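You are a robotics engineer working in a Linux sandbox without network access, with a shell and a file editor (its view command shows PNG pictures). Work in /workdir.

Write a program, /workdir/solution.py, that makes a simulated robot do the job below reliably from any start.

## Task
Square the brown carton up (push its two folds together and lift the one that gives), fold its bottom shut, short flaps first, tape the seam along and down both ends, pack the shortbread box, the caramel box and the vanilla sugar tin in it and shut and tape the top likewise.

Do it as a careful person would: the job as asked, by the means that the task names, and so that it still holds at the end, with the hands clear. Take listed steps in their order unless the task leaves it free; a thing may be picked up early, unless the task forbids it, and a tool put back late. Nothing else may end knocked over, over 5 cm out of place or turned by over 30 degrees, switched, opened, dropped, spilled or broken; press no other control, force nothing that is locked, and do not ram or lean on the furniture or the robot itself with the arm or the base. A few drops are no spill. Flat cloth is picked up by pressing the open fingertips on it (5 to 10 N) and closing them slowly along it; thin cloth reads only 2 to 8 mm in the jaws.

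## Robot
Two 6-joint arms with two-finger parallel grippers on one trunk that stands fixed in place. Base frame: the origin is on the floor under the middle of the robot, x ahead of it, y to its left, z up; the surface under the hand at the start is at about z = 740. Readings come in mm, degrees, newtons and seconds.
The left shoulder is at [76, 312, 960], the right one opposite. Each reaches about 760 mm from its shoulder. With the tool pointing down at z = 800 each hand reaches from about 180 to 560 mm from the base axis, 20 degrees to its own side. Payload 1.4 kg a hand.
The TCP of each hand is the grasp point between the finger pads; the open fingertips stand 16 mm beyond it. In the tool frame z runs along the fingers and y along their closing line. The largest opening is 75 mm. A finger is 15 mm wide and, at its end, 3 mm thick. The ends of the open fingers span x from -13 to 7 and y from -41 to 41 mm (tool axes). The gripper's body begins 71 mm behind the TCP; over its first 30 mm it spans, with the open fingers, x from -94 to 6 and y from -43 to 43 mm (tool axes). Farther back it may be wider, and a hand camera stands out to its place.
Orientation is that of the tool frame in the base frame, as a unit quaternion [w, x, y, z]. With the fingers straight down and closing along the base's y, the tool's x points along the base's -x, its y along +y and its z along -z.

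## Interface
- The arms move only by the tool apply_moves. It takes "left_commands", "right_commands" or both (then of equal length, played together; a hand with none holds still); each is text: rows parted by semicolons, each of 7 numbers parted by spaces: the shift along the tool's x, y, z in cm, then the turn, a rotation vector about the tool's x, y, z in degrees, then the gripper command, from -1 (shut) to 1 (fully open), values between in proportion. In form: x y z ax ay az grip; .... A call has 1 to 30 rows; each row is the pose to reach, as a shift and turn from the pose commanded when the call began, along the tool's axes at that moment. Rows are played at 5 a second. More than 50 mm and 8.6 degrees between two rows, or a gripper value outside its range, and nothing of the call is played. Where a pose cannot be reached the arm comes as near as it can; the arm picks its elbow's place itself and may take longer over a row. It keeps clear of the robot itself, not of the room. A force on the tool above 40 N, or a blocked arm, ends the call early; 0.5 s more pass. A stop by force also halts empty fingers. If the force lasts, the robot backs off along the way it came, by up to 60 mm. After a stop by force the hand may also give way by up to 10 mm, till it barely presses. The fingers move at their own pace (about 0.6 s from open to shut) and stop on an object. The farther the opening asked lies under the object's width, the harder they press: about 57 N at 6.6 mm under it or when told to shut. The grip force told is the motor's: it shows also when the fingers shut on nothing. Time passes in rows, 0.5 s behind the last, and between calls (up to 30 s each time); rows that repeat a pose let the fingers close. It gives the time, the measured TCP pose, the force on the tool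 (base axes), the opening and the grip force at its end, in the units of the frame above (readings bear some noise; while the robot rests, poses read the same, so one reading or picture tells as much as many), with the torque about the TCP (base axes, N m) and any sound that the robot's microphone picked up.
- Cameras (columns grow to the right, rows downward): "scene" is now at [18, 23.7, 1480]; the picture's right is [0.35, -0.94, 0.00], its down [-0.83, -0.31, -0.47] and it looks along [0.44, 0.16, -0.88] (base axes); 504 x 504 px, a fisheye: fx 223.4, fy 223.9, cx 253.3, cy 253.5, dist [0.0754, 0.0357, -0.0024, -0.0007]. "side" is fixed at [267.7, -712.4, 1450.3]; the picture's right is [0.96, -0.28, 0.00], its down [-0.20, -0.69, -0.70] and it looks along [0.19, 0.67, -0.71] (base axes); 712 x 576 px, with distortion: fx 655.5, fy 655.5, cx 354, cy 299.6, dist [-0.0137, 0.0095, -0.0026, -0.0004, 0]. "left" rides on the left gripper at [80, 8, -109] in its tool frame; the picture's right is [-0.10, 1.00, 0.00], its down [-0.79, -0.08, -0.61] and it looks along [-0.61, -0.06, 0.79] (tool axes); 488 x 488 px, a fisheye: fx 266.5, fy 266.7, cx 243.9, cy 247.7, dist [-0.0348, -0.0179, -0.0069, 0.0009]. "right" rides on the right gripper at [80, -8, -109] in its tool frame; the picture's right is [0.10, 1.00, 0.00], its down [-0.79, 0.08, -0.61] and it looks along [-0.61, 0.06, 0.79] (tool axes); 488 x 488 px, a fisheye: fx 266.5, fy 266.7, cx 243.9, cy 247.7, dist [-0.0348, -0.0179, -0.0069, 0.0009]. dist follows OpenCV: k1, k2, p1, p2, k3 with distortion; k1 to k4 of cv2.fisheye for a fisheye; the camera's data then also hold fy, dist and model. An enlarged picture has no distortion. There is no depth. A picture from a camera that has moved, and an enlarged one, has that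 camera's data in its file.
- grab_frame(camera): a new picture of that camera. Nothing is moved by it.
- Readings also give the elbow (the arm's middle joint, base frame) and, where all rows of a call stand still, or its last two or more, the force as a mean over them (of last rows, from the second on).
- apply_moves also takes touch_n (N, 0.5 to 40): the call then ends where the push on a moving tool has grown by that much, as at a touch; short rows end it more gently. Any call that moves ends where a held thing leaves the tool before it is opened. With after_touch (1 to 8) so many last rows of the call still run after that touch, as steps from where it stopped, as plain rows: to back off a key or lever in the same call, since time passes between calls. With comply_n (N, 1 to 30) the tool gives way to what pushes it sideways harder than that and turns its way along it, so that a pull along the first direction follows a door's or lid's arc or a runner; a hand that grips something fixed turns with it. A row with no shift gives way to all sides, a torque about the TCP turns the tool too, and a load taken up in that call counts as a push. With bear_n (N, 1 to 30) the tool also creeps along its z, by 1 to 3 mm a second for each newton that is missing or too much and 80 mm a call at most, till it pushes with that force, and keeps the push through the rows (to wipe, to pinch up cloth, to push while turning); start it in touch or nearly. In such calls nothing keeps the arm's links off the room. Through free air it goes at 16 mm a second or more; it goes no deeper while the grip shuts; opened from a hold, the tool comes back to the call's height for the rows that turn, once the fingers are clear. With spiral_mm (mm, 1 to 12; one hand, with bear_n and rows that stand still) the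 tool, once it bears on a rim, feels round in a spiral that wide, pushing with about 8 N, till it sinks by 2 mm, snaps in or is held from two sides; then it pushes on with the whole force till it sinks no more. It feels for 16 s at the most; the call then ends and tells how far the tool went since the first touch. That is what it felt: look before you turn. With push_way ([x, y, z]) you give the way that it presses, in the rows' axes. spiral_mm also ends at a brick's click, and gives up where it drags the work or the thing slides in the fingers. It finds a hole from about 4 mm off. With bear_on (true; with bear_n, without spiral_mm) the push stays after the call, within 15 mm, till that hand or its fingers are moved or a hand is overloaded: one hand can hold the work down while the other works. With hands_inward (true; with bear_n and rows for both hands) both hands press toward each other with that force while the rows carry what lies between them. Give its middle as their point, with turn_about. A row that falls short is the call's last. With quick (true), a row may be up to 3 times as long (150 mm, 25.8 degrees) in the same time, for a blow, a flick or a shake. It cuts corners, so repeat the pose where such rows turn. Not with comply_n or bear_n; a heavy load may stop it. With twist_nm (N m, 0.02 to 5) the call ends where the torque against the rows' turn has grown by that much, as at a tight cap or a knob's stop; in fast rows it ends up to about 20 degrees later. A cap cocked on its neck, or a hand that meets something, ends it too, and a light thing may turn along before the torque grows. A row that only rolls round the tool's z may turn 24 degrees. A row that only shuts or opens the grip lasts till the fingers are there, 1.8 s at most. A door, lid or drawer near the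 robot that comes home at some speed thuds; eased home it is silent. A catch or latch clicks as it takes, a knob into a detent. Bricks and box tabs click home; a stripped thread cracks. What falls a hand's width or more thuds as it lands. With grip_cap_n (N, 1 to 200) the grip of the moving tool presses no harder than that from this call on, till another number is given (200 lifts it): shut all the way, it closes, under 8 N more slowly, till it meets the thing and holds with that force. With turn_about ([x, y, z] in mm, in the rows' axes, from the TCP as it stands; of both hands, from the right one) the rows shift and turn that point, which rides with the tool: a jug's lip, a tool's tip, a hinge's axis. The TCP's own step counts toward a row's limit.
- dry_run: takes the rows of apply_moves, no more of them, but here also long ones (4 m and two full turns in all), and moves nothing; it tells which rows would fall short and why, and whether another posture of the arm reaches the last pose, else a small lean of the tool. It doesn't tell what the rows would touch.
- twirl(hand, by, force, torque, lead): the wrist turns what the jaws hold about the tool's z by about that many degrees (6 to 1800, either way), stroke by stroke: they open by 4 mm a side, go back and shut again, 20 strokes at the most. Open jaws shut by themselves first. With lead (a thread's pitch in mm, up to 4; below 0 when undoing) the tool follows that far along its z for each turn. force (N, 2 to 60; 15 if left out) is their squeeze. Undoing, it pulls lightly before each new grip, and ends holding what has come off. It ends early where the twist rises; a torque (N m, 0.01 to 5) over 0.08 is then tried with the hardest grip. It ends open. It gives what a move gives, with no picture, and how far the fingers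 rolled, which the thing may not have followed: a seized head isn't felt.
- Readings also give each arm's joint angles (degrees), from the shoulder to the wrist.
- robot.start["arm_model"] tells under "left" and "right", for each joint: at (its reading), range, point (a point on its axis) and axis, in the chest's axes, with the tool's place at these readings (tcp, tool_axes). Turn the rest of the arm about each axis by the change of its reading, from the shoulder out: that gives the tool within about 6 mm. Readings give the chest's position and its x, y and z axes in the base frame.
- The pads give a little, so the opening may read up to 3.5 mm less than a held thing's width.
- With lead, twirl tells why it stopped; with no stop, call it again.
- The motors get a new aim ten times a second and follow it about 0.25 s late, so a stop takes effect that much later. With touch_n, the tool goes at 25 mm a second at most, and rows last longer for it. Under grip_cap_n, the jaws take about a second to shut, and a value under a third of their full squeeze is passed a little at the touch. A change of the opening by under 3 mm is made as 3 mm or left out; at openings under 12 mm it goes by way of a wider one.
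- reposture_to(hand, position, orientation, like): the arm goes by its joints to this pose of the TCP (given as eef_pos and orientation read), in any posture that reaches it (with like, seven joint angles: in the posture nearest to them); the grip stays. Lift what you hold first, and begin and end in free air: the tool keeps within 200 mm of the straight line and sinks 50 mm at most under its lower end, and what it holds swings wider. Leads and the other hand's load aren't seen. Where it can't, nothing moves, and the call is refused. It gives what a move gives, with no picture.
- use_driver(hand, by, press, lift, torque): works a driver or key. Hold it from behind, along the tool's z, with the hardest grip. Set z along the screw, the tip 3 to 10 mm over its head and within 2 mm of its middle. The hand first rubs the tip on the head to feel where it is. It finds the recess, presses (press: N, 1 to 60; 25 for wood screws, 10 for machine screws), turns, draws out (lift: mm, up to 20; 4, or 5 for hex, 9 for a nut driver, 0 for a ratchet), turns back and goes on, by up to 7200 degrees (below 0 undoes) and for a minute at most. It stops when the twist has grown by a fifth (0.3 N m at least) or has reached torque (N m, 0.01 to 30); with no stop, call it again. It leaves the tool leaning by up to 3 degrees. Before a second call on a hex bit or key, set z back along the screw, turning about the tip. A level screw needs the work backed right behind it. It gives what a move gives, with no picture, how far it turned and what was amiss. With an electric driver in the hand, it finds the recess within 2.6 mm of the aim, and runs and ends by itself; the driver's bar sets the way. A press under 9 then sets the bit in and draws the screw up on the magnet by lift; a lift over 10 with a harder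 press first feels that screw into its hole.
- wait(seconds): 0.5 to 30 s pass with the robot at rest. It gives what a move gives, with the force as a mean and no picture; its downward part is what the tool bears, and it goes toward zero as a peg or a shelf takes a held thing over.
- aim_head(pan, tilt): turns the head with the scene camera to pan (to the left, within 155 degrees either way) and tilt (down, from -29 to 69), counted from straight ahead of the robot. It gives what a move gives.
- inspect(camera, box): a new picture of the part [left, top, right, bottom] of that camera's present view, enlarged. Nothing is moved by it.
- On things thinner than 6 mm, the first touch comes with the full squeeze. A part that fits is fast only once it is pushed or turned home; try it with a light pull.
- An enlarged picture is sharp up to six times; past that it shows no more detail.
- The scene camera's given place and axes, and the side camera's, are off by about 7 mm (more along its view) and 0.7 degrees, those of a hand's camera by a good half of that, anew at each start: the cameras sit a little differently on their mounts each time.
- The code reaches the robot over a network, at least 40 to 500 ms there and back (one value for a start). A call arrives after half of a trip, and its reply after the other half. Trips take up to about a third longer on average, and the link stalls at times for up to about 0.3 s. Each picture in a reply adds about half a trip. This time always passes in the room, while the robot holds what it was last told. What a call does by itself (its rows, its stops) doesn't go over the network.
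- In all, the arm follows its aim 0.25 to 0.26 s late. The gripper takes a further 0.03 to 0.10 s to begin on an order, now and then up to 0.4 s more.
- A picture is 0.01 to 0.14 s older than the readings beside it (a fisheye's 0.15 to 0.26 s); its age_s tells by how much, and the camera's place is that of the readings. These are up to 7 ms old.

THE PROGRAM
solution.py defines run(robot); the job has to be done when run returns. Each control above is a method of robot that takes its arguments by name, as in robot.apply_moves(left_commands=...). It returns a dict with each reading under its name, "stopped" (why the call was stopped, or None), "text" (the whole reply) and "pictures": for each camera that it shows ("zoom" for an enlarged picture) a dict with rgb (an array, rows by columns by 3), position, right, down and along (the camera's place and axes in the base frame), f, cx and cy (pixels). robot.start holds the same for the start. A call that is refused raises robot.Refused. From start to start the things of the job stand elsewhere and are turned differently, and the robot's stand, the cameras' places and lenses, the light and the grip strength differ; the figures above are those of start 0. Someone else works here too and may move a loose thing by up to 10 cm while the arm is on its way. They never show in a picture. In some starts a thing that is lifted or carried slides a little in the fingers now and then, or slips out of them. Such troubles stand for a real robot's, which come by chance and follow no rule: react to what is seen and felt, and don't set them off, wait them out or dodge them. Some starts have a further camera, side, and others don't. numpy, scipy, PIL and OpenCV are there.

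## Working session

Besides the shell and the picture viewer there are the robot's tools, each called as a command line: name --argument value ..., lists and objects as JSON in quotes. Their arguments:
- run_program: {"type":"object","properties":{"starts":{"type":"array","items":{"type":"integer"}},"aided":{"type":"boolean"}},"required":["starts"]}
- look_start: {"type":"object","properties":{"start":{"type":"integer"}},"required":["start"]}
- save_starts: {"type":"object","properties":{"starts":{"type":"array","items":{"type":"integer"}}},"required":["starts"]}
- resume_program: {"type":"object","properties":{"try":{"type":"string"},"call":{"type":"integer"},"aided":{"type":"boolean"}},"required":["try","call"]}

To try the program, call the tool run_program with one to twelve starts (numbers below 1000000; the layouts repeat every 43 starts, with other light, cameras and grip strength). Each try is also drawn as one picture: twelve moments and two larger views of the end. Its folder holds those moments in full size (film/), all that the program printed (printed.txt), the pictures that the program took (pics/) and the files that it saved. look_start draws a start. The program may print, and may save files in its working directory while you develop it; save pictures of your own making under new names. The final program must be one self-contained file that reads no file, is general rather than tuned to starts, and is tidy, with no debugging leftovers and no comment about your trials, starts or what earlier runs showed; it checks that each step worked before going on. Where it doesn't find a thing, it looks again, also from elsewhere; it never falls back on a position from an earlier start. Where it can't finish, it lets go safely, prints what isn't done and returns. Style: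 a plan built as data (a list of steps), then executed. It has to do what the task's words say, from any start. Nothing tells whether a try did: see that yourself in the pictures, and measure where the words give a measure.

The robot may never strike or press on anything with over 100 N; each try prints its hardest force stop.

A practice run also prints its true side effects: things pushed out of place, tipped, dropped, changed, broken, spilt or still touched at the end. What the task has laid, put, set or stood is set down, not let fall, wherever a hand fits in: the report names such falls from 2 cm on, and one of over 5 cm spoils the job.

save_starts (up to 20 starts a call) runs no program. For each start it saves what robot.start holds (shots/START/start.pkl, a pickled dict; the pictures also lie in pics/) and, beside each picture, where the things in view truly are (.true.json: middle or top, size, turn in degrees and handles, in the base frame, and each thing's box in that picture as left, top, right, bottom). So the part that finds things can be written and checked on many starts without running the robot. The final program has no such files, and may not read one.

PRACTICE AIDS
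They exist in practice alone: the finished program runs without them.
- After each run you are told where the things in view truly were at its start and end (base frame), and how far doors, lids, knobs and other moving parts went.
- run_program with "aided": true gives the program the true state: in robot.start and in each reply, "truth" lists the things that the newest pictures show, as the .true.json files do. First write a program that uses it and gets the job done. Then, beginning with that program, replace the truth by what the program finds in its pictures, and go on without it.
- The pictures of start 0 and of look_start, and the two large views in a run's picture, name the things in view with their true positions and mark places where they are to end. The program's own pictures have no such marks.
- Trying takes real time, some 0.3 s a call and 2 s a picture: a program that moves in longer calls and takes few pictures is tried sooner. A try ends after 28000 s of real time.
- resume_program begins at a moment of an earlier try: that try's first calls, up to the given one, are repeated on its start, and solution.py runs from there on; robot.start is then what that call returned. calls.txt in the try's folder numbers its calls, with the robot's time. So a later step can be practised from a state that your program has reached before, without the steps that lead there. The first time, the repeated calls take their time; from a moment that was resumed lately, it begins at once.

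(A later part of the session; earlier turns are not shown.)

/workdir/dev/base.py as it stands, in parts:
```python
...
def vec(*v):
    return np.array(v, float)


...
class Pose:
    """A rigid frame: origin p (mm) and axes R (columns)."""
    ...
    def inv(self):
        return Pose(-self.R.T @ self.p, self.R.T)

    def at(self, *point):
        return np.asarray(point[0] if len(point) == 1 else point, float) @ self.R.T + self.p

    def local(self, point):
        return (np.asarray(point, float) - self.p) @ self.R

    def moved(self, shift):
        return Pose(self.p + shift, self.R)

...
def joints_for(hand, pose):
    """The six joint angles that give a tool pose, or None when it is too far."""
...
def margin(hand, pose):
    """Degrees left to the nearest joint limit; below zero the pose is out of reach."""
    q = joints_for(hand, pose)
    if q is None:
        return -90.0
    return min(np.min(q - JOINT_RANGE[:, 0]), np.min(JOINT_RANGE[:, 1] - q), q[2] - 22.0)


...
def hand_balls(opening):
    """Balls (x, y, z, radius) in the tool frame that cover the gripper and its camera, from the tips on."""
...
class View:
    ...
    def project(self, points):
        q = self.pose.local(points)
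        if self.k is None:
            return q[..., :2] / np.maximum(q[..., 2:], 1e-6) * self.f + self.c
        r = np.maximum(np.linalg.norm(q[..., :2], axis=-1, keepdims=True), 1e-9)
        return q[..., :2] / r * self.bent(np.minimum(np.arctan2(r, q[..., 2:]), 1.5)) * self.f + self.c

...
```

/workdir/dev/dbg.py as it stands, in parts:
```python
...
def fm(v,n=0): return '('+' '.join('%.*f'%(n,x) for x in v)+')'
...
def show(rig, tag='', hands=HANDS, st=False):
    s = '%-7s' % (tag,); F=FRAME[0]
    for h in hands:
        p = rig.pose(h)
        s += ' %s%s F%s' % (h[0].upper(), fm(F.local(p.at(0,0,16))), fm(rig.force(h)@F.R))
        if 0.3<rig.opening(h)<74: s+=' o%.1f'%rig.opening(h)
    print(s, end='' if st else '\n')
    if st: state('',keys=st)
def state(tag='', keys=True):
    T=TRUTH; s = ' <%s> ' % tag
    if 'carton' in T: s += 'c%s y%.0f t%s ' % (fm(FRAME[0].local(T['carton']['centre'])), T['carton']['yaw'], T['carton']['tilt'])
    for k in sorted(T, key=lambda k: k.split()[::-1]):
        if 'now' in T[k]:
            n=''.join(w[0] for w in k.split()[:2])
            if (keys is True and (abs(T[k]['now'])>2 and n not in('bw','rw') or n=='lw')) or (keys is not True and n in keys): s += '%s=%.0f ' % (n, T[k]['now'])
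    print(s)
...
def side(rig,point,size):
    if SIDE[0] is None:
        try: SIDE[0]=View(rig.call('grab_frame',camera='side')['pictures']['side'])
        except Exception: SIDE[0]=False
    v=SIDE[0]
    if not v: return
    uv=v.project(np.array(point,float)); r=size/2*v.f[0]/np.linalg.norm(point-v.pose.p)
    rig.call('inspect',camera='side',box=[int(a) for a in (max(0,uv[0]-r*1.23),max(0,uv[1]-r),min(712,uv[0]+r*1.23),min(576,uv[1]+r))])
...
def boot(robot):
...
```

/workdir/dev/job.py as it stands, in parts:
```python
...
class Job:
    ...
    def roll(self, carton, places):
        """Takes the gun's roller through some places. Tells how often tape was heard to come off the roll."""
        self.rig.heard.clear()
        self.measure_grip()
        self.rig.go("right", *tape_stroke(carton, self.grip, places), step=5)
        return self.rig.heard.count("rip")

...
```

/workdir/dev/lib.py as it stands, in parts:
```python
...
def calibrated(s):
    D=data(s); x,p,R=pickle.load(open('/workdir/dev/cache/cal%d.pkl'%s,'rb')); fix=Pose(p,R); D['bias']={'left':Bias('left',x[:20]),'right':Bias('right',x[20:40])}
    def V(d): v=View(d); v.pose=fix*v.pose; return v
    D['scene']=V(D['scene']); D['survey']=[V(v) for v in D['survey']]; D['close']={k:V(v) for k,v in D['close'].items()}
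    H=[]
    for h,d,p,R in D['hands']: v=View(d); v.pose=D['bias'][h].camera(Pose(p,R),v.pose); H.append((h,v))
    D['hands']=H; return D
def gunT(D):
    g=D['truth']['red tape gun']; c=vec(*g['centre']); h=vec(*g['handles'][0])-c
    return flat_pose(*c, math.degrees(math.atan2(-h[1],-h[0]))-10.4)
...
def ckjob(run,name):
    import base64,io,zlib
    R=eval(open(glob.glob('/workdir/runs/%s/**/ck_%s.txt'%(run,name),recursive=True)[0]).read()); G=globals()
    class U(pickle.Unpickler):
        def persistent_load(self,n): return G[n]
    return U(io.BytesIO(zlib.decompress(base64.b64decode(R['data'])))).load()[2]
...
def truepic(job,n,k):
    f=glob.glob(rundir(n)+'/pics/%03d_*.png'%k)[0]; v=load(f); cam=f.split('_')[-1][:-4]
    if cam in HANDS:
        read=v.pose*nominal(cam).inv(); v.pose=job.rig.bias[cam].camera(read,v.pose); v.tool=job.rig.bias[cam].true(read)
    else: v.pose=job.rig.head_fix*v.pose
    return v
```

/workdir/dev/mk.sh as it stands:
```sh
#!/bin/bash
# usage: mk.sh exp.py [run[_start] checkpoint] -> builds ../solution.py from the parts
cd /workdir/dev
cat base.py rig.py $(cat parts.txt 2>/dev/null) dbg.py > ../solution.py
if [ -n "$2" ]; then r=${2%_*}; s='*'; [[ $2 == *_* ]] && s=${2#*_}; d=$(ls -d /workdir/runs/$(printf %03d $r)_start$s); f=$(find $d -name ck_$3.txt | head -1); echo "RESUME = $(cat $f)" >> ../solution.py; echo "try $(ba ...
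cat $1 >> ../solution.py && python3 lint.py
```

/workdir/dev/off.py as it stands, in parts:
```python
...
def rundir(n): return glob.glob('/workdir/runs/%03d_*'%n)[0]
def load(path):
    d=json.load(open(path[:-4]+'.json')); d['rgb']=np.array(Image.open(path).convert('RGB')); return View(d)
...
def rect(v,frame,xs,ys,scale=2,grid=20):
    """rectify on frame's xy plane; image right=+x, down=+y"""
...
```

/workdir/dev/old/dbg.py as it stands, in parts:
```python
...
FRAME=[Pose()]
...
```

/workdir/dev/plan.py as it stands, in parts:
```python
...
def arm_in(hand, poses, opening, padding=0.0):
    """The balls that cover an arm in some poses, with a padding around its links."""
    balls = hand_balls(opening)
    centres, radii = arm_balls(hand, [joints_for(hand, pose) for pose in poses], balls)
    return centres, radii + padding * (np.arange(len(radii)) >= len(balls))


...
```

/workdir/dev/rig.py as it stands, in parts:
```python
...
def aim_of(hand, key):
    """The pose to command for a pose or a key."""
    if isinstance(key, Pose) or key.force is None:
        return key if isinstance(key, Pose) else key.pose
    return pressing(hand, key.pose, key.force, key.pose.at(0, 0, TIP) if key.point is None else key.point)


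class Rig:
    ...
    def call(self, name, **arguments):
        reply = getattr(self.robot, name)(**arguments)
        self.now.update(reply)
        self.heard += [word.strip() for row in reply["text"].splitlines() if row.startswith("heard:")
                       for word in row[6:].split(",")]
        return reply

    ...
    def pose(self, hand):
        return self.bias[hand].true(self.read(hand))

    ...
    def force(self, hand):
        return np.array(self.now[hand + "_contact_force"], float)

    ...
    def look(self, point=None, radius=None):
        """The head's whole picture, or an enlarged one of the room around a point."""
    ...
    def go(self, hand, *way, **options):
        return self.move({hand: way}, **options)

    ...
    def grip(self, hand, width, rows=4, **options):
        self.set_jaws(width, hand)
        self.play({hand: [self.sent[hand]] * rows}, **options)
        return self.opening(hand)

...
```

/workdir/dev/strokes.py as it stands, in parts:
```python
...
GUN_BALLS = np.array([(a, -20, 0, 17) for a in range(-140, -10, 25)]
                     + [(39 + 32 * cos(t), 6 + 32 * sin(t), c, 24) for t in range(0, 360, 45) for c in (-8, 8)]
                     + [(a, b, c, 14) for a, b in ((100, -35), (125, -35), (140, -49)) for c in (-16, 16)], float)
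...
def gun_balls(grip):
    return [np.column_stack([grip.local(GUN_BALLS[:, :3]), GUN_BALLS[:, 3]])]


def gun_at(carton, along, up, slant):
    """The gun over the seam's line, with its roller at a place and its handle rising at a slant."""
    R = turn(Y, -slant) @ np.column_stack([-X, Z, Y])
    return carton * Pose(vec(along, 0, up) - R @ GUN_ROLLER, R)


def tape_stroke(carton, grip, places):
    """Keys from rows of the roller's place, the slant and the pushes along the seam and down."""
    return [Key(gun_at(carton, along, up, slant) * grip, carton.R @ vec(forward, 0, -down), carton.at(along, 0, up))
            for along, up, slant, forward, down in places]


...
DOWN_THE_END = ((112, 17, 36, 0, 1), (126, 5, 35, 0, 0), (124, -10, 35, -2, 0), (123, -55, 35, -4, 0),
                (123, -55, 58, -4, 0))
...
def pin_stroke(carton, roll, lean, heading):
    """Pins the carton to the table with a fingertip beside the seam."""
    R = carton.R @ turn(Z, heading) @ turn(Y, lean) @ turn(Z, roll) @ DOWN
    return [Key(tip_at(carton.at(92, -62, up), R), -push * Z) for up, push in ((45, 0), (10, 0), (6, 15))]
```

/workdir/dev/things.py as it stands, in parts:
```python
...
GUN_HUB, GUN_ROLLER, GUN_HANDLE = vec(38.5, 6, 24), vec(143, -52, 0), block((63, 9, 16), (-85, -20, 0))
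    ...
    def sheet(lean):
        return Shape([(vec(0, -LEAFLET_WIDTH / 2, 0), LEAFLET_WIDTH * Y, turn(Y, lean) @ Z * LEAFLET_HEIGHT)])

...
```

```bash
cd /workdir/dev; ./sheet.py last -12: 4 480; ls ../runs/083_start0/pics | tail -14
```

```text
/workdir/runs/083_start0 12 (1920, 1440)
296_right.json
296_right.png
298_scene.json
298_scene.png
300_right.json
300_right.png
302_scene.json
302_scene.png
303_side.json
303_side.png
304_zoom.json
304_zoom.png
305_zoom.json
305_zoom.png
```

View /tmp/a.png

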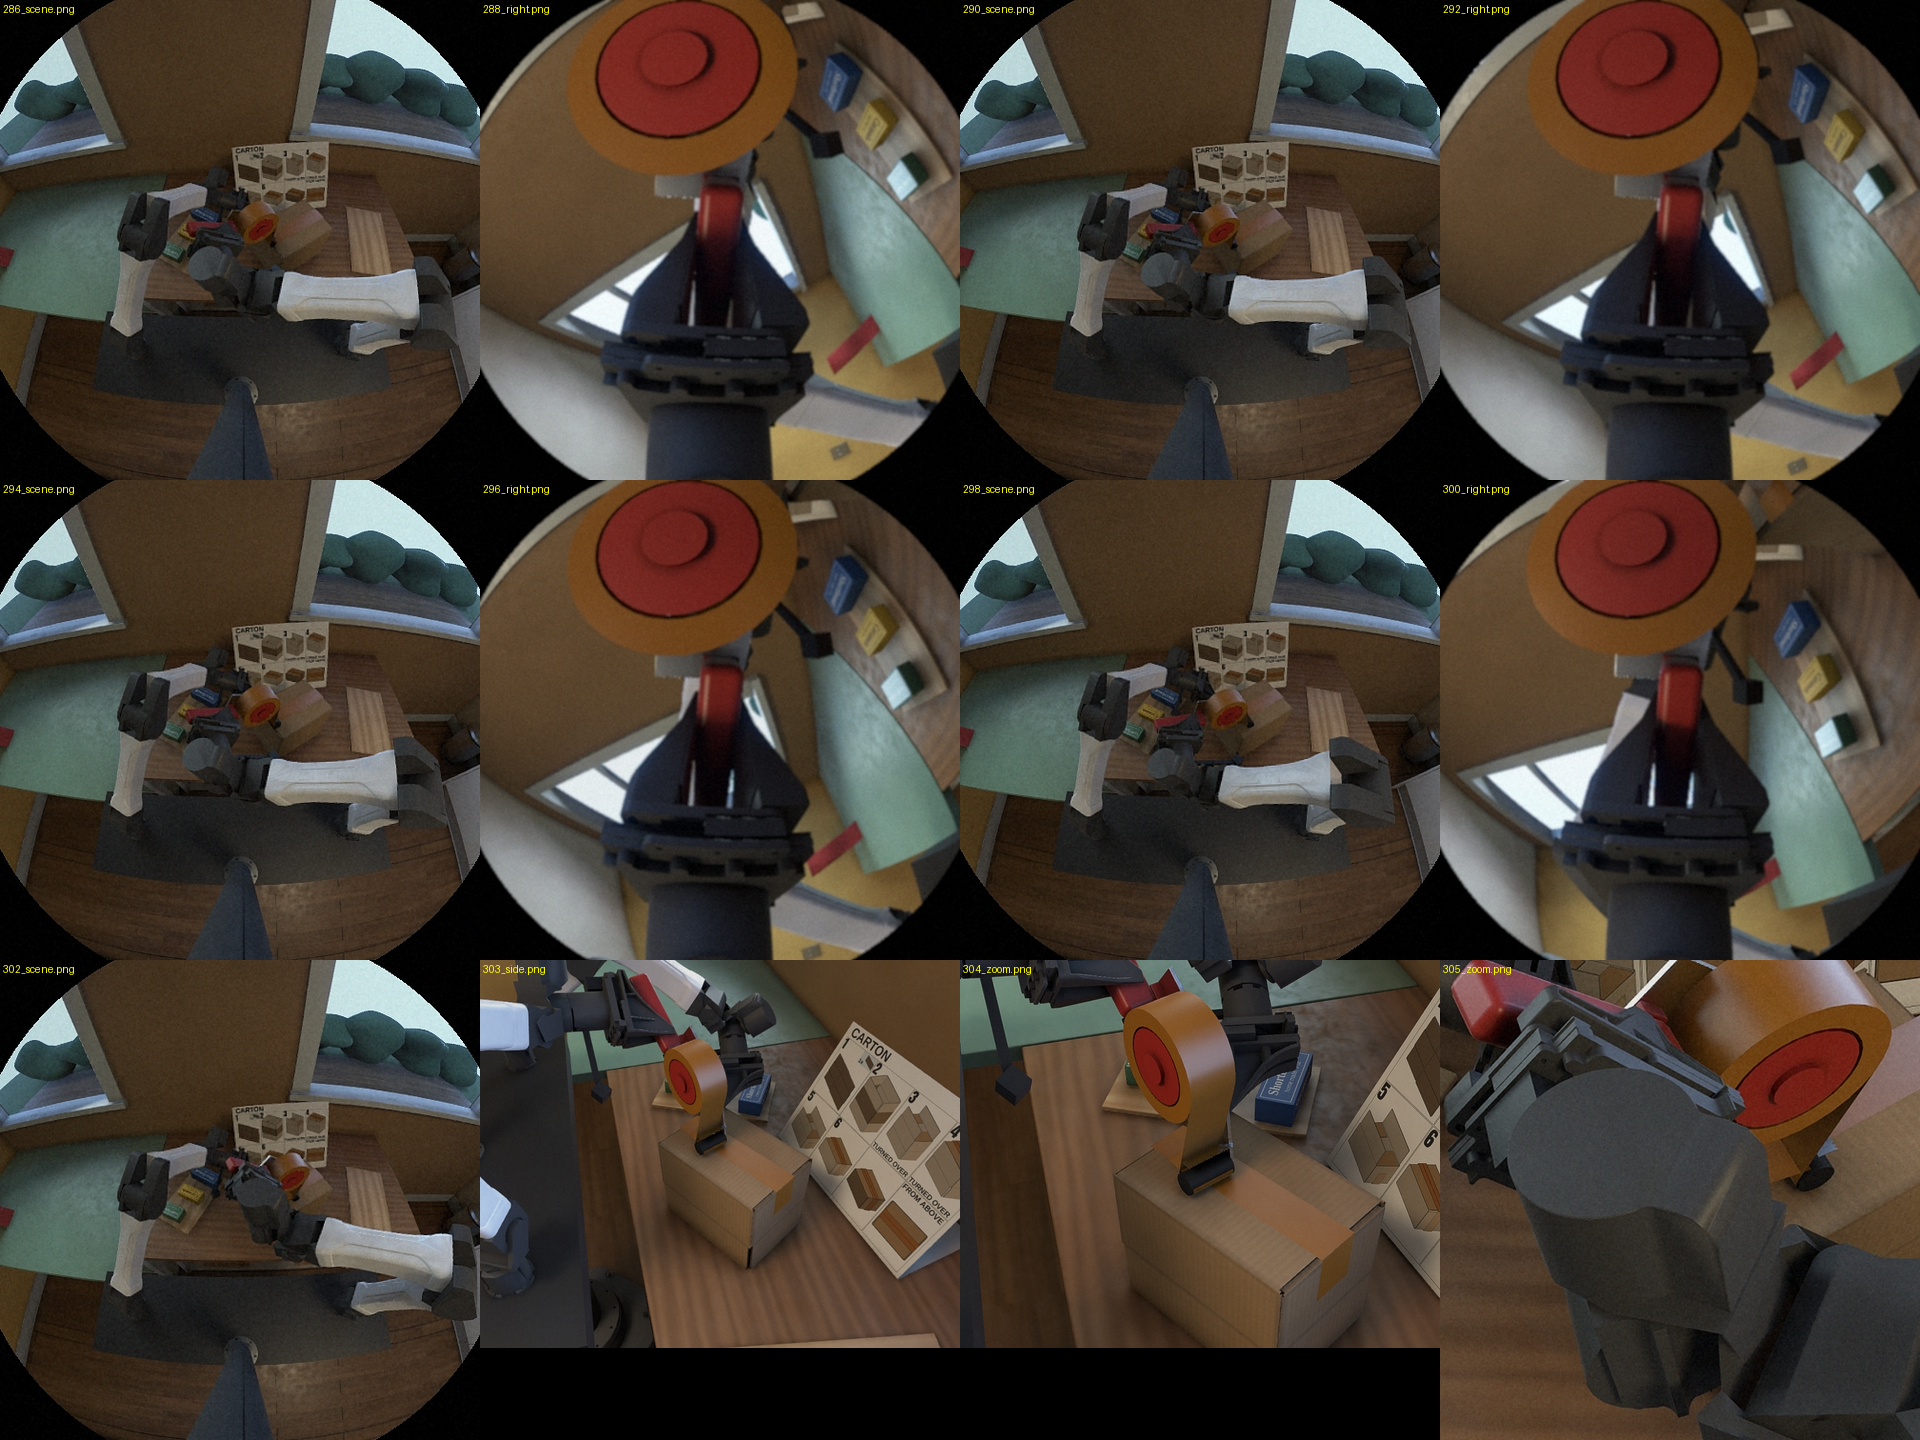

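```bash
cd /workdir/dev; cat > t.py <<'EOF'
from lib import *
job=ckjob('083_start0','pinned'); C=job.bench.carton
k=pin_stroke(C,270,72,-40)[-1]; L=arm_in('left',[k.pose],0); print(joints_for('left',k.pose))
for row in DOWN_THE_END:
    kk=tape_stroke(C,job.grip,[row])[0]; G=kk.pose.at(gun_balls(job.grip)[0][:,:3])
    d=np.linalg.norm(L[0][0][:,None]-G[None],axis=-1)-L[1][:,None]-GUN_BALLS[:,3]
    R=arm_in('right',[kk.pose],22); e=np.linalg.norm(L[0][0][:,None]-R[0][0][None],axis=-1)-L[1][:,None]-R[1]
    print(row,d.min().round(),np.unravel_index(d.argmin(),d.shape),e.min().round(),np.unravel_index(e.argmin(),e.shape), C.local(kk.pose.at(0,0,16)), (aim_of('right',kk).p-kk.pose.p)@C.R)
print(C.local(L[0][0][18:]))
ims=[]
for n in (286,290,294):
    v=truepic(job,83,n); im=Image.fromarray(v.rgb).crop((90,140,330,320)).resize((960,720),Image.LANCZOS); d=ImageDraw.Draw(im)
    for c,r in zip(L[0][0],L[1]):
        u=(v.project(c)+.5-(90,140))*4; rr=4*r*v.f[0]/np.linalg.norm(c-v.pose.p); 
        if n==290: d.ellipse([*(u-rr),*(u+rr)],outline=(0,255,0))
    ims.append(im)
sheet(ims[:2],2)
EOF
python3 t.py
```

```text
[24.2 51.4 72.7 18.1 23.1 40.2]
(112, 17, 36, 0, 1) 33.0 (np.int64(1), np.int64(26)) 60.0 (np.int64(28), np.int64(12)) [245.3 -15.3 153.3] [ 1.3 -0.1 -3.9]
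(126, 5, 35, 0, 0) 37.0 (np.int64(29), np.int64(0)) 51.0 (np.int64(28), np.int64(12)) [261.6 -15.3 139. ] [ 0. -0.  0.]
(124, -10, 35, -2, 0) 38.0 (np.int64(0), np.int64(26)) 58.0 (np.int64(28), np.int64(12)) [259.6 -15.3 124. ] [-12.2   2.9  -2.8]
(123, -55, 35, -4, 0) 33.0 (np.int64(24), np.int64(16)) 47.0 (np.int64(24), np.int64(0)) [258.6 -15.3  79. ] [-24.6   6.9  -5.7]
(123, -55, 58, -4, 0) 35.0 (np.int64(1), np.int64(6)) 73.0 (np.int64(24), np.int64(0)) [195.5 -15.3 121.3] [-27.6   8.2  -8.4]
[[ 124.8 -188.8   14.4]
 [ 113.  -178.8   61.9]
 [ 162.8 -178.8   48. ]
 [ 196.3 -207.    62.2]
 [ 204.4 -136.7   49.6]
 [ 225.8 -115.6   50.5]
 [ 242.5  -83.9   48. ]
 [ 594.9   75.4   43.5]
 [ 538.8   35.6   98.4]
 [ 482.7   -4.2  153.3]
 [ 426.6  -44.   208.2]
 [ 372.1  -82.6  235.5]
 [ 344.4 -102.2  212.6]
 [ 316.7 -121.9  189.6]
 [ 289.  -141.5  166.6]
 [ 261.3 -161.2  143.7]
 [ 233.6 -180.9  120.7]
 [ 196.5 -207.2   62.3]
 [ 156.6 -235.5  100.4]]
```

View /tmp/a.png

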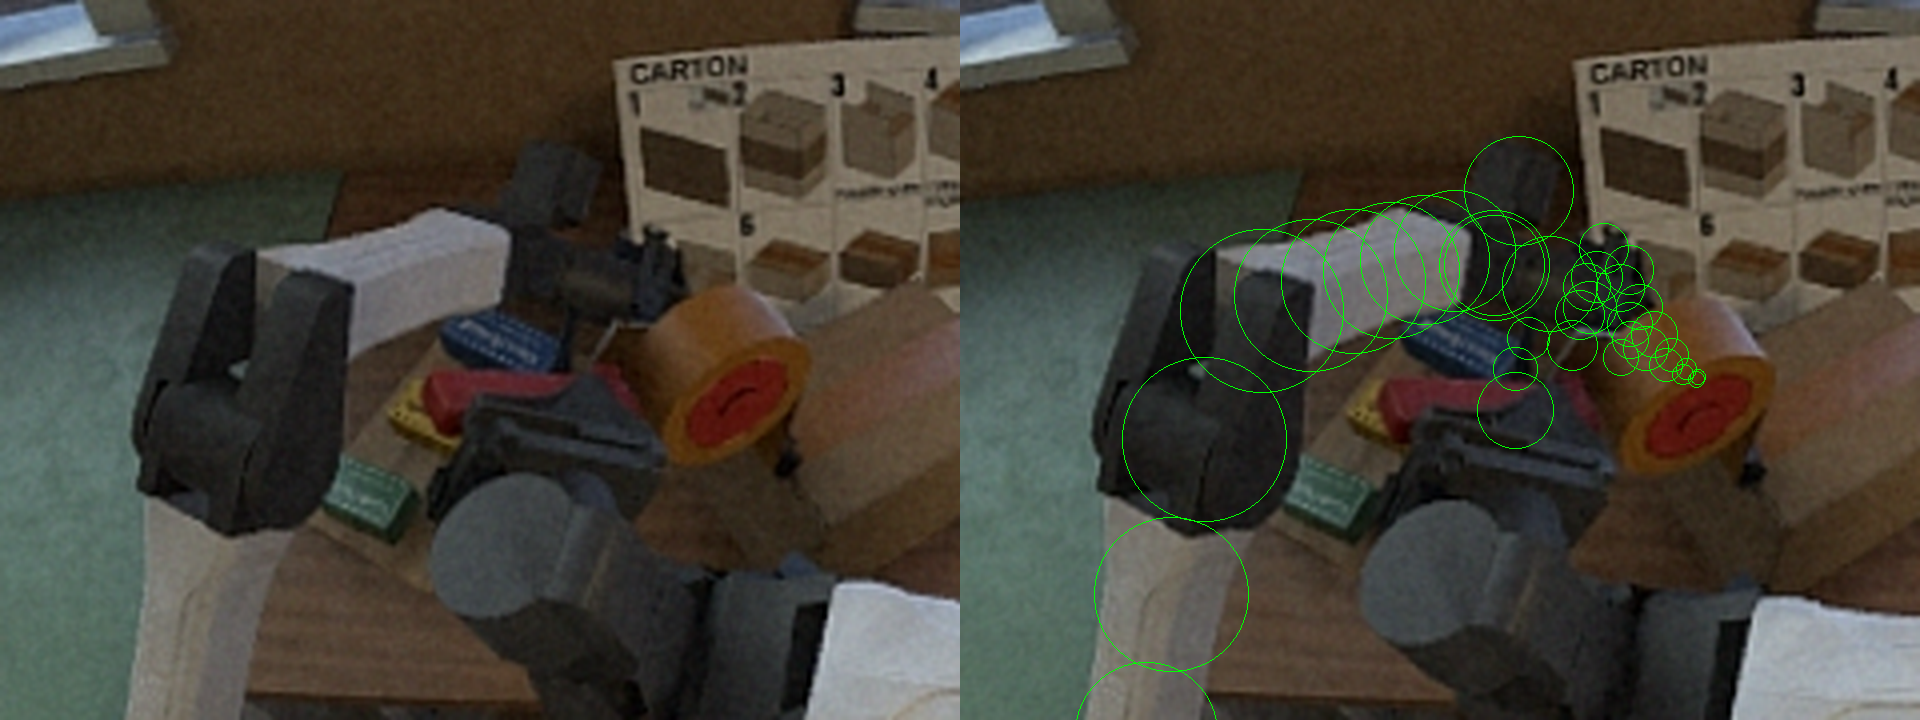

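```bash
cd /workdir/dev; cat >> dbg.py <<'EOF'
def roller(job):
    G=job.rig.pose('right')*job.grip.inv(); C=job.bench.carton; d=-G.R[:,0]@C.R
    return 'roller%s slant %.0f F%s'%(fm(C.local(G.at(GUN_ROLLER))),math.degrees(math.atan2(d[2],d[0])),fm(job.rig.force('right')@C.R))
EOF
cat > e.py <<'EOF'
def run(robot):
    job=boot(robot); rig,b,P=job.rig,job.bench,job.planner
    C=b.carton; FRAME[0]=C; print(roller(job))
    for row in ((112, 17, 36, 0, 1), (126, 14, 36, 3, 0),(140, 5, 36, 3, 0)):
        print('down',row,job.roll(C, [row]), rig.heard, roller(job)); show(rig)
    rig.call('grab_frame',camera='left')
    side(rig,C.at(150,0,30),350)
    rig.look(C.at(200,-50,60),120); state()
EOF
./mk.sh e.py 83 pinned
```

```text
try 083_start0 call 235
built
```

resume_program --try "083_start0" --call 235 --aided true

```text
start 0: the program ran to its end; ended at 643 s after 13 calls; force stops 0; side effects: parcel back bottom is still touched; parcel gun is still touched; picture: runs/084_start0/film.png
truly, at the start (base frame, mm): brown carton middle [430.0, -99.0, 742.0], turned -92.0 degrees; shortbread box middle [607.0, 149.0, 769.0], turned 58.0 degrees; brown carton inside top [385.0, -97.0, 818.0], turned -92.0 degrees; caramel box middle [517.0, 203.0, 766.0], turned 62.0 degrees; vanilla sugar tin middle [431.0, 266.0, 768.0], turned 66.0 degrees; brown carton front bottom flap middle [341.0, -95.0, 742.0], turned to 0.0 degrees (shut 90.0, open 0.0); brown carton left bottom flap middle [346.0, -60.0, 748.0], turned to 0.0 degrees (shut 90.0, open 0.0); brown carton back bottom flap middle [334.0, -245.0, 751.0], turned to 0.0 degrees (shut 90.0, open 0.0); brown carton left wall middle [431.0, -64.0, 748.0], turned to 2.0 degrees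 (shut 90.0, open 0.0); brown carton right bottom flap middle [337.0, -280.0, 744.0], turned to -0.0 degrees (shut 90.0, open 0.0); brown carton back wall middle [423.0, -249.0, 751.0], turned to 178.0 degrees (shut 90.0, open 0.0); brown carton right wall middle [421.0, -284.0, 744.0], turned to 2.0 degrees (shut 90.0, open 0.0); brown carton left top flap middle [516.0, -67.0, 748.0], turned to 0.0 degrees (shut 90.0, open 0.0); brown carton front top flap middle [518.0, -103.0, 742.0], turned to 0.0 degrees (shut 90.0, open 0.0); brown carton back top flap middle [512.0, -252.0, 751.0], turned to 0.0 degrees (shut 90.0, open 0.0); brown carton right top flap middle [506.0, -287.0, 744.0], turned to -0.0 degrees (shut 90.0, open 0.0)
truly, at the end (base frame, mm): brown carton middle [389.0, -223.0, 870.0], turned -57.0 degrees; shortbread box middle [607.0, 149.0, 769.0], turned 58.0 degrees; brown carton inside top [454.0, -180.0, 913.0], turned -57.0 degrees; caramel box middle [517.0, 203.0, 766.0], turned 62.0 degrees; vanilla sugar tin middle [431.0, 266.0, 768.0], turned 66.0 degrees; red tape gun middle [337.0, -10.0, 1045.0], turned -66.0 degrees; brown carton left bottom flap middle [414.0, -119.0, 914.0], turned to 90.0 degrees (shut 90.0, open 0.0); brown carton left wall middle [392.0, -87.0, 867.0], turned to 89.8 degrees (shut 90.0, open 0.0); brown carton back bottom flap middle [486.0, -159.0, 918.0], turned to 90.3 degrees (shut 90.0, open 0.0); brown carton back wall middle [518.0, -139.0, 867.0], turned to 90.2 degrees (shut 90.0, open 0.0); brown carton front bottom flap middle [421.0, -201.0, 920.0], turned to 90.1 degrees (shut 90.0, open 0.0); brown carton left top flap middle [392.0, -89.0, 782.0], turned to -0.0 degrees (shut 90.0, open 0.0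); brown carton back top flap middle [515.0, -142.0, 778.0], turned to 4.1 degrees (shut 90.0, open 0.0); brown carton right bottom flap middle [494.0, -242.0, 916.0], turned to 90.0 degrees (shut 90.0, open 0.0); brown carton front top flap middle [388.0, -224.0, 781.0], turned to 0.4 degrees (shut 90.0, open 0.0); brown carton right wall middle [515.0, -275.0, 869.0], turned to 89.8 degrees (shut 90.0, open 0.0)
truly, parts that move: brown carton front bottom flap turns from 90 (shut) to 0 (open) degrees: 0 at the start, 0 to 90.3 on the way, 90.1 at the end; brown carton left bottom flap turns from 90 (shut) to 0 (open) degrees: 0 at the start, 0 to 90 on the way, 90 at the end; brown carton back bottom flap turns from 90 (shut) to 0 (open) degrees: 0 at the start, 0 to 90.3 on the way, 90.3 at the end; brown carton left wall turns from 90 (shut) to 0 (open) degrees: 2 at the start, 2 to 90 on the way, 89.8 at the end; brown carton right bottom flap turns from 90 (shut) to 0 (open) degrees: -0 at the start, -0 to 90 on the way, 90 at the end; brown carton back wall turns from 90 (shut) to 0 (open) degrees: 178 at the start, 90 to 178 on the way, 90.2 at the end; brown carton right wall turns from 90 (shut) to 0 (open) degrees: 2 at the start, 2 to 90 on the way, 89.8 at the end; brown carton left top flap turns from 90 (shut) to 0 (open) degrees: 0 at the start, 0 to 0 on the way, -0 at the end
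roller(101 -3 14) slant 40 F(-0 1 3)
down (112, 17, 36, 0, 1) 0 [] roller(108 3 15) slant 36 F(-1 -1 -4)
        L(93 -64 -2) F(1 0 14) R(242 -14 151) F(-1 -1 -4) o21.8
   ! 241 the left forearm leant on something, up to 9 N
down (126, 14, 36, 3, 0) 0 [] roller(120 7 9) slant 38 F(-7 4 -8)
        L(94 -68 -2) F(-0 1 12) R(248 -13 149) F(-7 4 -8) o21.8
   ! 242 the left forearm leant on something, up to 7 N
   ! 244 the left forearm leant on something, up to 9 N
down (140, 5, 36, 3, 0) 0 [] roller(128 9 2) slant 39 F(-9 4 -6)
        L(95 -71 -2) F(0 0 13) R(252 -13 146) F(-9 4 -6) o21.8
 <> c(-6 68 -46) y-57 t91 bb=90 fb=90 lb=90 rb=90 bt=4 lw=90
```

```bash
cd /workdir/dev; ./sheet.py last -4: 2 800
```

```text
/workdir/runs/084_start0 4 (1600, 1600)
```

View /tmp/a.png

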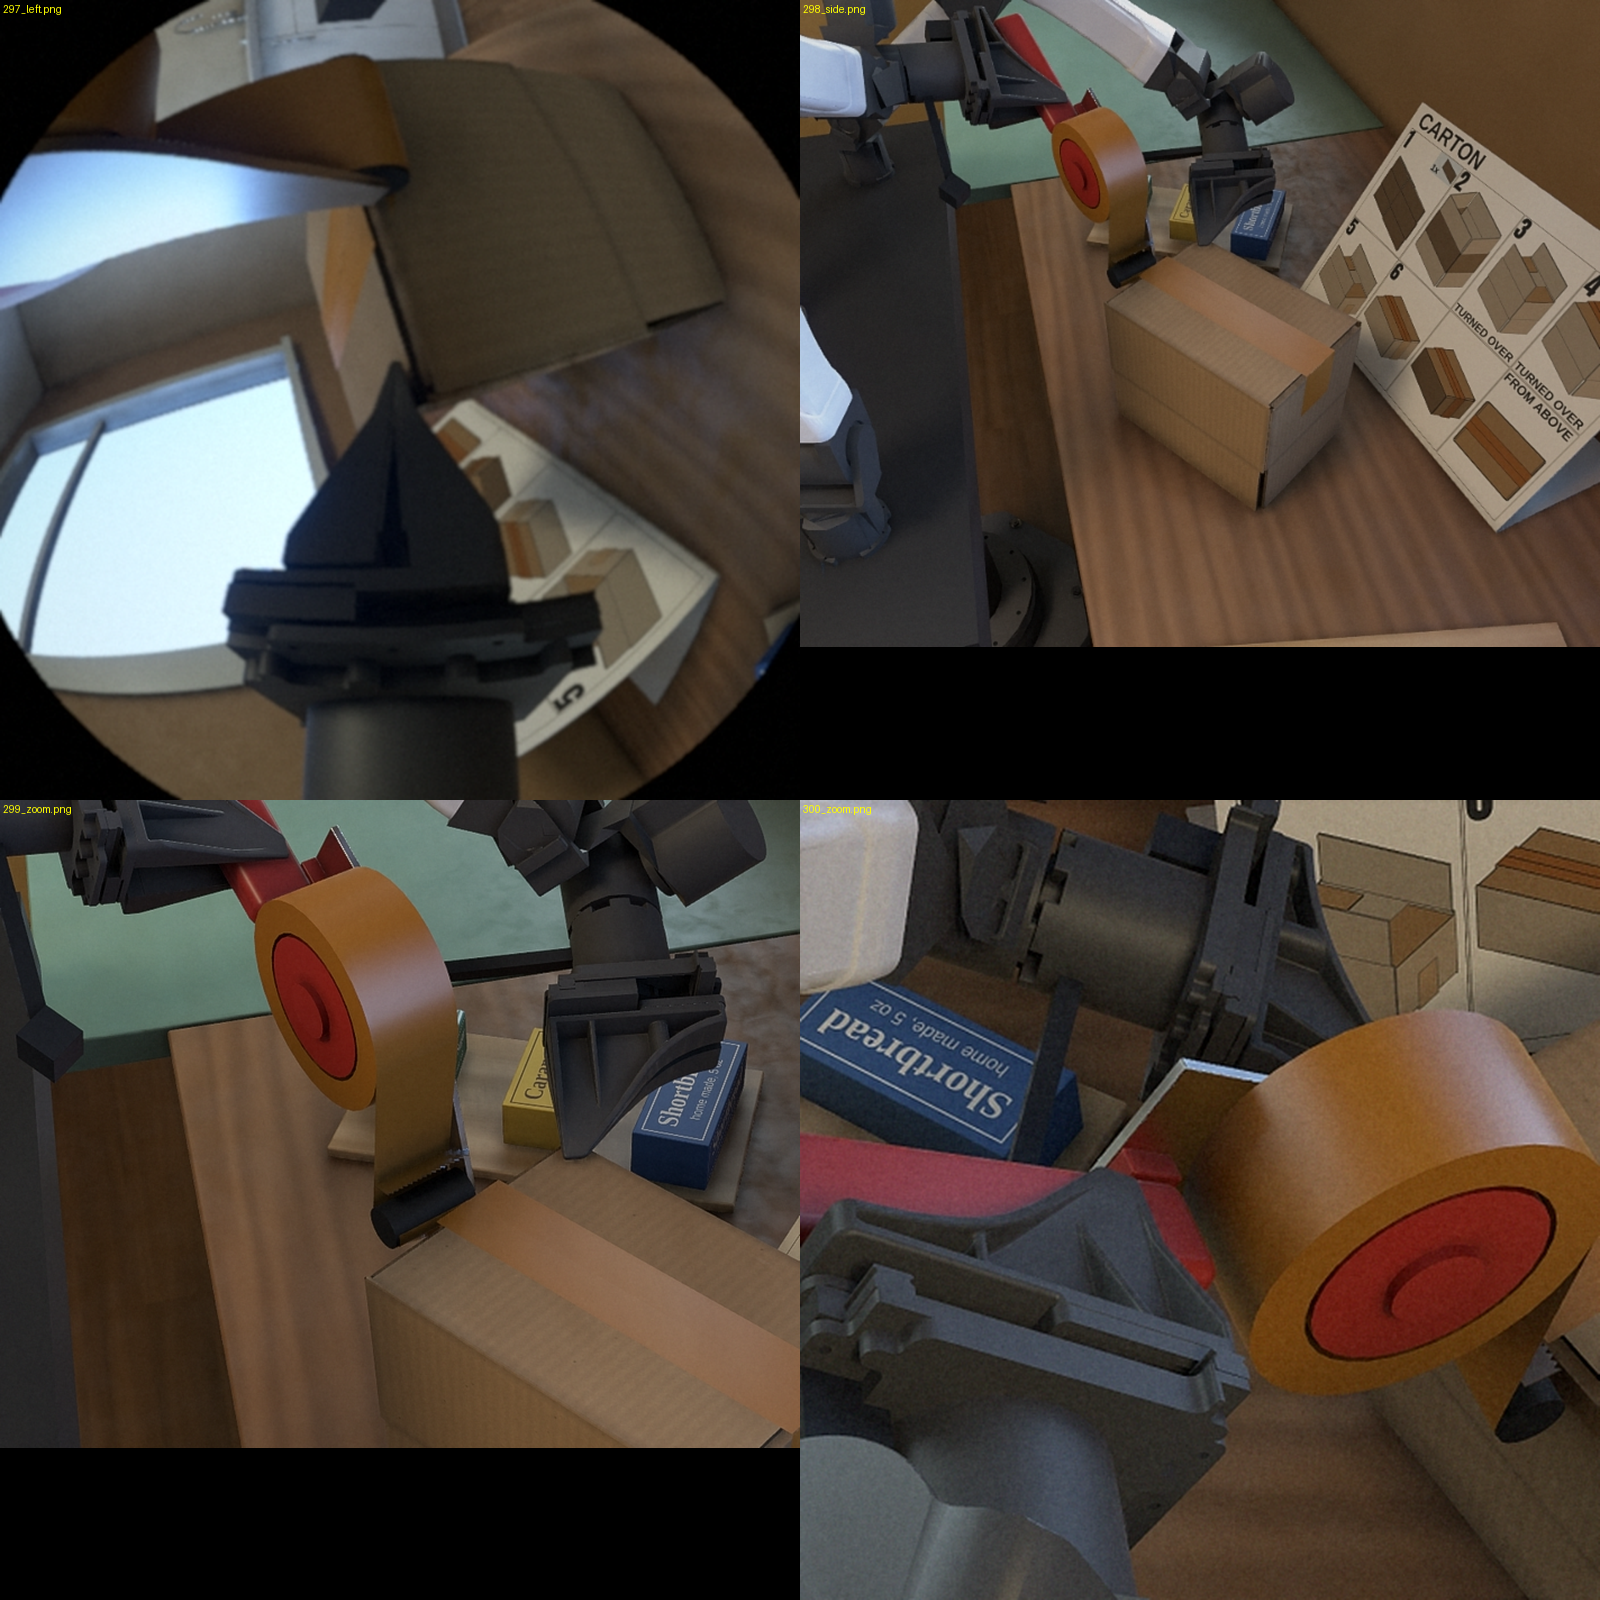

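```bash
cd /workdir/dev; cat > t.py <<'EOF'
from lib import *
ims=[]
for s in (0,2):
    D=calibrated(s); G=gunT(D); v=[v for k,v in D['close'].items() if 'gun' in k][0]
    F=Pose(G.at(0,0,-26),G.R); im=rect(v,F,(-170,180),(-100,90),2.2); d=ImageDraw.Draw(im)
    for b in GUN_BALLS[:0]:
        u=(b[:2]+(170,100))*2.2; r=b[3]*2.2; d.ellipse([*(u-r),*(u+r)],outline=(0,255,0))
    ims.append(im)
sheet(ims,2)
EOF
python3 t.py
```

```text
(no output)
```

View /tmp/a.png

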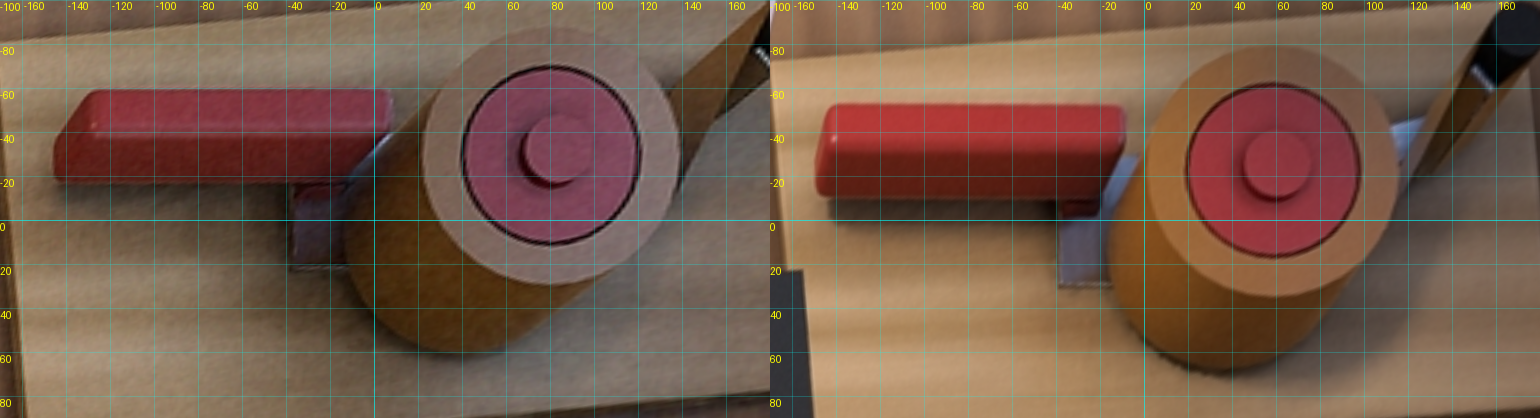

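```bash
cd /workdir/dev; cat > t.py <<'EOF'
from lib import *
job=ckjob('083_start0','pinned'); C=job.bench.carton
v=truepic(job,84,297); print('cam',C.local(v.pose.p),'tool',C.inv()*v.tool,'nominal',C.inv()*pin_stroke(C,270,72,-40)[-1].pose)
print(joints_for('left',v.tool))
G=gun_at(C,128,2,39).moved(C.R@vec(0,4,0)); print('cam in gun',G.local(v.pose.p))
im=rect(v,Pose(G.at(0,0,-28),G.R),(-60,180),(-120,60),3)
s=load(rundir(84)+'/pics/299_zoom.png'); i2=Image.fromarray(s.rgb); d=ImageDraw.Draw(i2)
R=Pose(*[None]*0)
sheet([im],1)
import json
for f in sorted(glob.glob(rundir(84)+'/pics/*_right.json'))[-1:]:
    r=truepic(job,84,int(os.path.basename(f)[:3]))
    for c,rr in zip(r.tool.at(hand_balls(22)[-5:,:3]),hand_balls(22)[-5:,3]):
        u=s.project(c); k=rr*s.f[0]/np.linalg.norm(c-s.pose.p); d.ellipse([*(u-k),*(u+k)],outline=(0,255,0))
for c,rr in zip(v.tool.at(hand_balls(22)[-5:,:3]),hand_balls(22)[-5:,3]):
        u=s.project(c); k=rr*s.f[0]/np.linalg.norm(c-s.pose.p); d.ellipse([*(u-k),*(u+k)],outline=(0,255,255))
sheet([im,i2],2)
EOF
python3 t.py
```

```text
cam [241.9 -82.8  32.4] tool [106.5 -80.7 3.1 | x 0.62 0.78 0.01 | z -0.74 0.59 -0.34] nominal [103.7 -71.8 10.9 | x 0.64 0.77 -0.00 | z -0.73 0.61 -0.31]
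[23.4 51.7 72.6 19.3 24.7 39.4]
cam in gun [  35.4 -100.1  -86.8]
```

View /tmp/a.png

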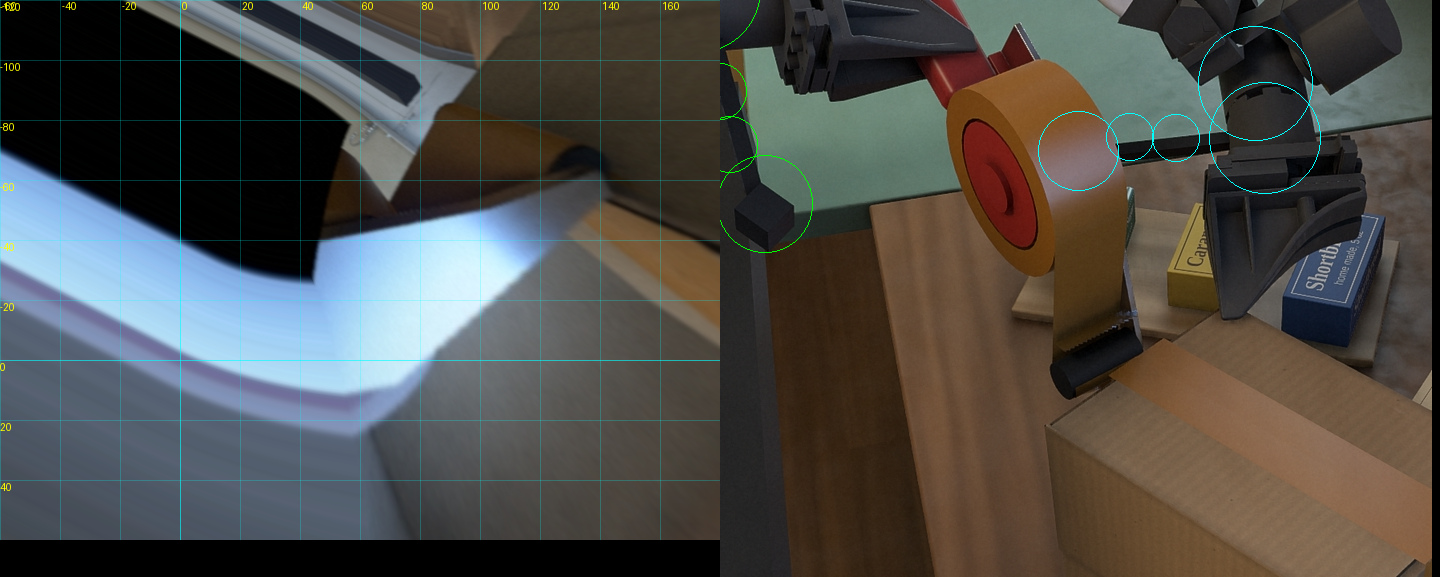

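```bash
cd /workdir/dev; cat > e.py <<'EOF'
def run(robot):
    job=boot(robot); rig,b,P=job.rig,job.bench,job.planner
    C=b.carton; FRAME[0]=C; print(roller(job))
    rig.go('left',*pin_stroke(C,270,72,-40)[1::-1],step=8)
    k=pin_stroke(C,270,72,-58); print(margin('left',k[-1].pose),margin('left',aim_of('left',k[-1])))
    rig.go('left',*k,step=7)
    for row in ((112, 17, 36, 1, 3), (126, 12, 36, 3, 0),(130, 0, 36, 2, 1),(126, -15, 36, -1, 2),(124, -35, 36, -4, 2),(124, -55, 36, -4, 2),(124, -55, 48, -4, 2),(124, -55, 58, -4, 2)):
        print('down',row,job.roll(C, [row]), rig.heard, roller(job)); rig.look(); show(rig,'',['left'],True)
    side(rig,C.at(150,0,30),350)
    rig.call('grab_frame',camera='left')
EOF
./mk.sh e.py 83 pinned
```

```text
try 083_start0 call 235
built
```

resume_program --try "083_start0" --call 235 --aided true

```text
start 0: the program crashed; ended at 642 s after 6 calls; force stops 0; side effects: parcel gun is still touched; picture: runs/085_start0/film.png
truly, at the start (base frame, mm): brown carton middle [430.0, -99.0, 742.0], turned -92.0 degrees; shortbread box middle [607.0, 149.0, 769.0], turned 58.0 degrees; brown carton inside top [385.0, -97.0, 818.0], turned -92.0 degrees; caramel box middle [517.0, 203.0, 766.0], turned 62.0 degrees; vanilla sugar tin middle [431.0, 266.0, 768.0], turned 66.0 degrees; brown carton front bottom flap middle [341.0, -95.0, 742.0], turned to 0.0 degrees (shut 90.0, open 0.0); brown carton left bottom flap middle [346.0, -60.0, 748.0], turned to 0.0 degrees (shut 90.0, open 0.0); brown carton back bottom flap middle [334.0, -245.0, 751.0], turned to 0.0 degrees (shut 90.0, open 0.0); brown carton left wall middle [431.0, -64.0, 748.0], turned to 2.0 degrees (shut 90.0, open 0.0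); brown carton right bottom flap middle [337.0, -280.0, 744.0], turned to -0.0 degrees (shut 90.0, open 0.0); brown carton back wall middle [423.0, -249.0, 751.0], turned to 178.0 degrees (shut 90.0, open 0.0); brown carton right wall middle [421.0, -284.0, 744.0], turned to 2.0 degrees (shut 90.0, open 0.0); brown carton left top flap middle [516.0, -67.0, 748.0], turned to 0.0 degrees (shut 90.0, open 0.0); brown carton front top flap middle [518.0, -103.0, 742.0], turned to 0.0 degrees (shut 90.0, open 0.0); brown carton back top flap middle [512.0, -252.0, 751.0], turned to 0.0 degrees (shut 90.0, open 0.0); brown carton right top flap middle [506.0, -287.0, 744.0], turned to -0.0 degrees (shut 90.0, open 0.0)
truly, at the end (base frame, mm): brown carton middle [378.0, -226.0, 866.0], turned -59.0 degrees; shortbread box middle [607.0, 149.0, 769.0], turned 58.0 degrees; brown carton inside top [444.0, -187.0, 911.0], turned -59.0 degrees; caramel box middle [517.0, 203.0, 766.0], turned 62.0 degrees; vanilla sugar tin middle [431.0, 266.0, 768.0], turned 66.0 degrees; red tape gun middle [346.0, -7.0, 1045.0], turned -61.0 degrees; brown carton left bottom flap middle [406.0, -124.0, 913.0], turned to 90.0 degrees (shut 90.0, open 0.0); brown carton back bottom flap middle [477.0, -167.0, 917.0], turned to 90.3 degrees (shut 90.0, open 0.0); brown carton left wall middle [387.0, -91.0, 866.0], turned to 89.8 degrees (shut 90.0, open 0.0); brown carton back wall middle [510.0, -148.0, 866.0], turned to 90.2 degrees (shut 90.0, open 0.0); brown carton front bottom flap middle [411.0, -207.0, 917.0], turned to 90.1 degrees (shut 90.0, open 0.0); brown carton left top flap middle [387.0, -91.0, 782.0], turned to -0.0 degrees (shut 90.0, open 0.0); brown carton right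 bottom flap middle [481.0, -250.0, 913.0], turned to 90.0 degrees (shut 90.0, open 0.0); brown carton back top flap middle [510.0, -148.0, 778.0], turned to 0.7 degrees (shut 90.0, open 0.0); brown carton right wall middle [501.0, -283.0, 866.0], turned to 89.8 degrees (shut 90.0, open 0.0); brown carton front top flap middle [378.0, -226.0, 778.0], turned to 1.2 degrees (shut 90.0, open 0.0)
truly, parts that move: brown carton front bottom flap turns from 90 (shut) to 0 (open) degrees: 0 at the start, 0 to 90.1 on the way, 90.1 at the end; brown carton left bottom flap turns from 90 (shut) to 0 (open) degrees: 0 at the start, 0 to 90 on the way, 90 at the end; brown carton back bottom flap turns from 90 (shut) to 0 (open) degrees: 0 at the start, 0 to 90.3 on the way, 90.3 at the end; brown carton left wall turns from 90 (shut) to 0 (open) degrees: 2 at the start, 2 to 89.8 on the way, 89.8 at the end; brown carton right bottom flap turns from 90 (shut) to 0 (open) degrees: -0 at the start, -0 to 90 on the way, 90 at the end; brown carton back wall turns from 90 (shut) to 0 (open) degrees: 178 at the start, 90.2 to 178 on the way, 90.2 at the end; brown carton right wall turns from 90 (shut) to 0 (open) degrees: 2 at the start, 2 to 89.8 on the way, 89.8 at the end; brown carton left top flap turns from 90 (shut) to 0 (open) degrees: 0 at the start, 0 to 0 on the way, -0 at the end
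roller(101 -3 14) slant 40 F(-0 1 3)
-90.0 -90.0
   ! 237 left hand out of reach, approached as far as the arm can: row 3 (row 3: the arm can't take that pose from this posture; short by 6
down (112, 17, 36, 1, 3) 0 [] roller(123 -2 3) slant 39 F(-2 0 -4)
AttributeError: 'NoneType' object has no attribute 'radians'

The above exception was the direct cause of the following exception:

Traceback (most recent call last):
  File "solution.py", line 1974, in run
    print('down',row,job.roll(C, [row]), rig.heard, roller(job)); rig.look(); show(rig,'',['left'],True)
                                                                  ~~~~~~~~^^
  File "solution.py", line 407, in look
    centres, radii = self.arm(hand)
                     ~~~~~~~~^^^^^^
  File "solution.py", line 481, in arm
    return arm_balls(hand, joints_for(hand, self.pose(hand)) if q is None else q, balls)
  File "solution.py", line 216, in arm_balls
    q = np.radians(np.atleast_2d(q))
TypeError: loop of ufunc does not support argument 0 of type NoneType which has no callable radians method
```

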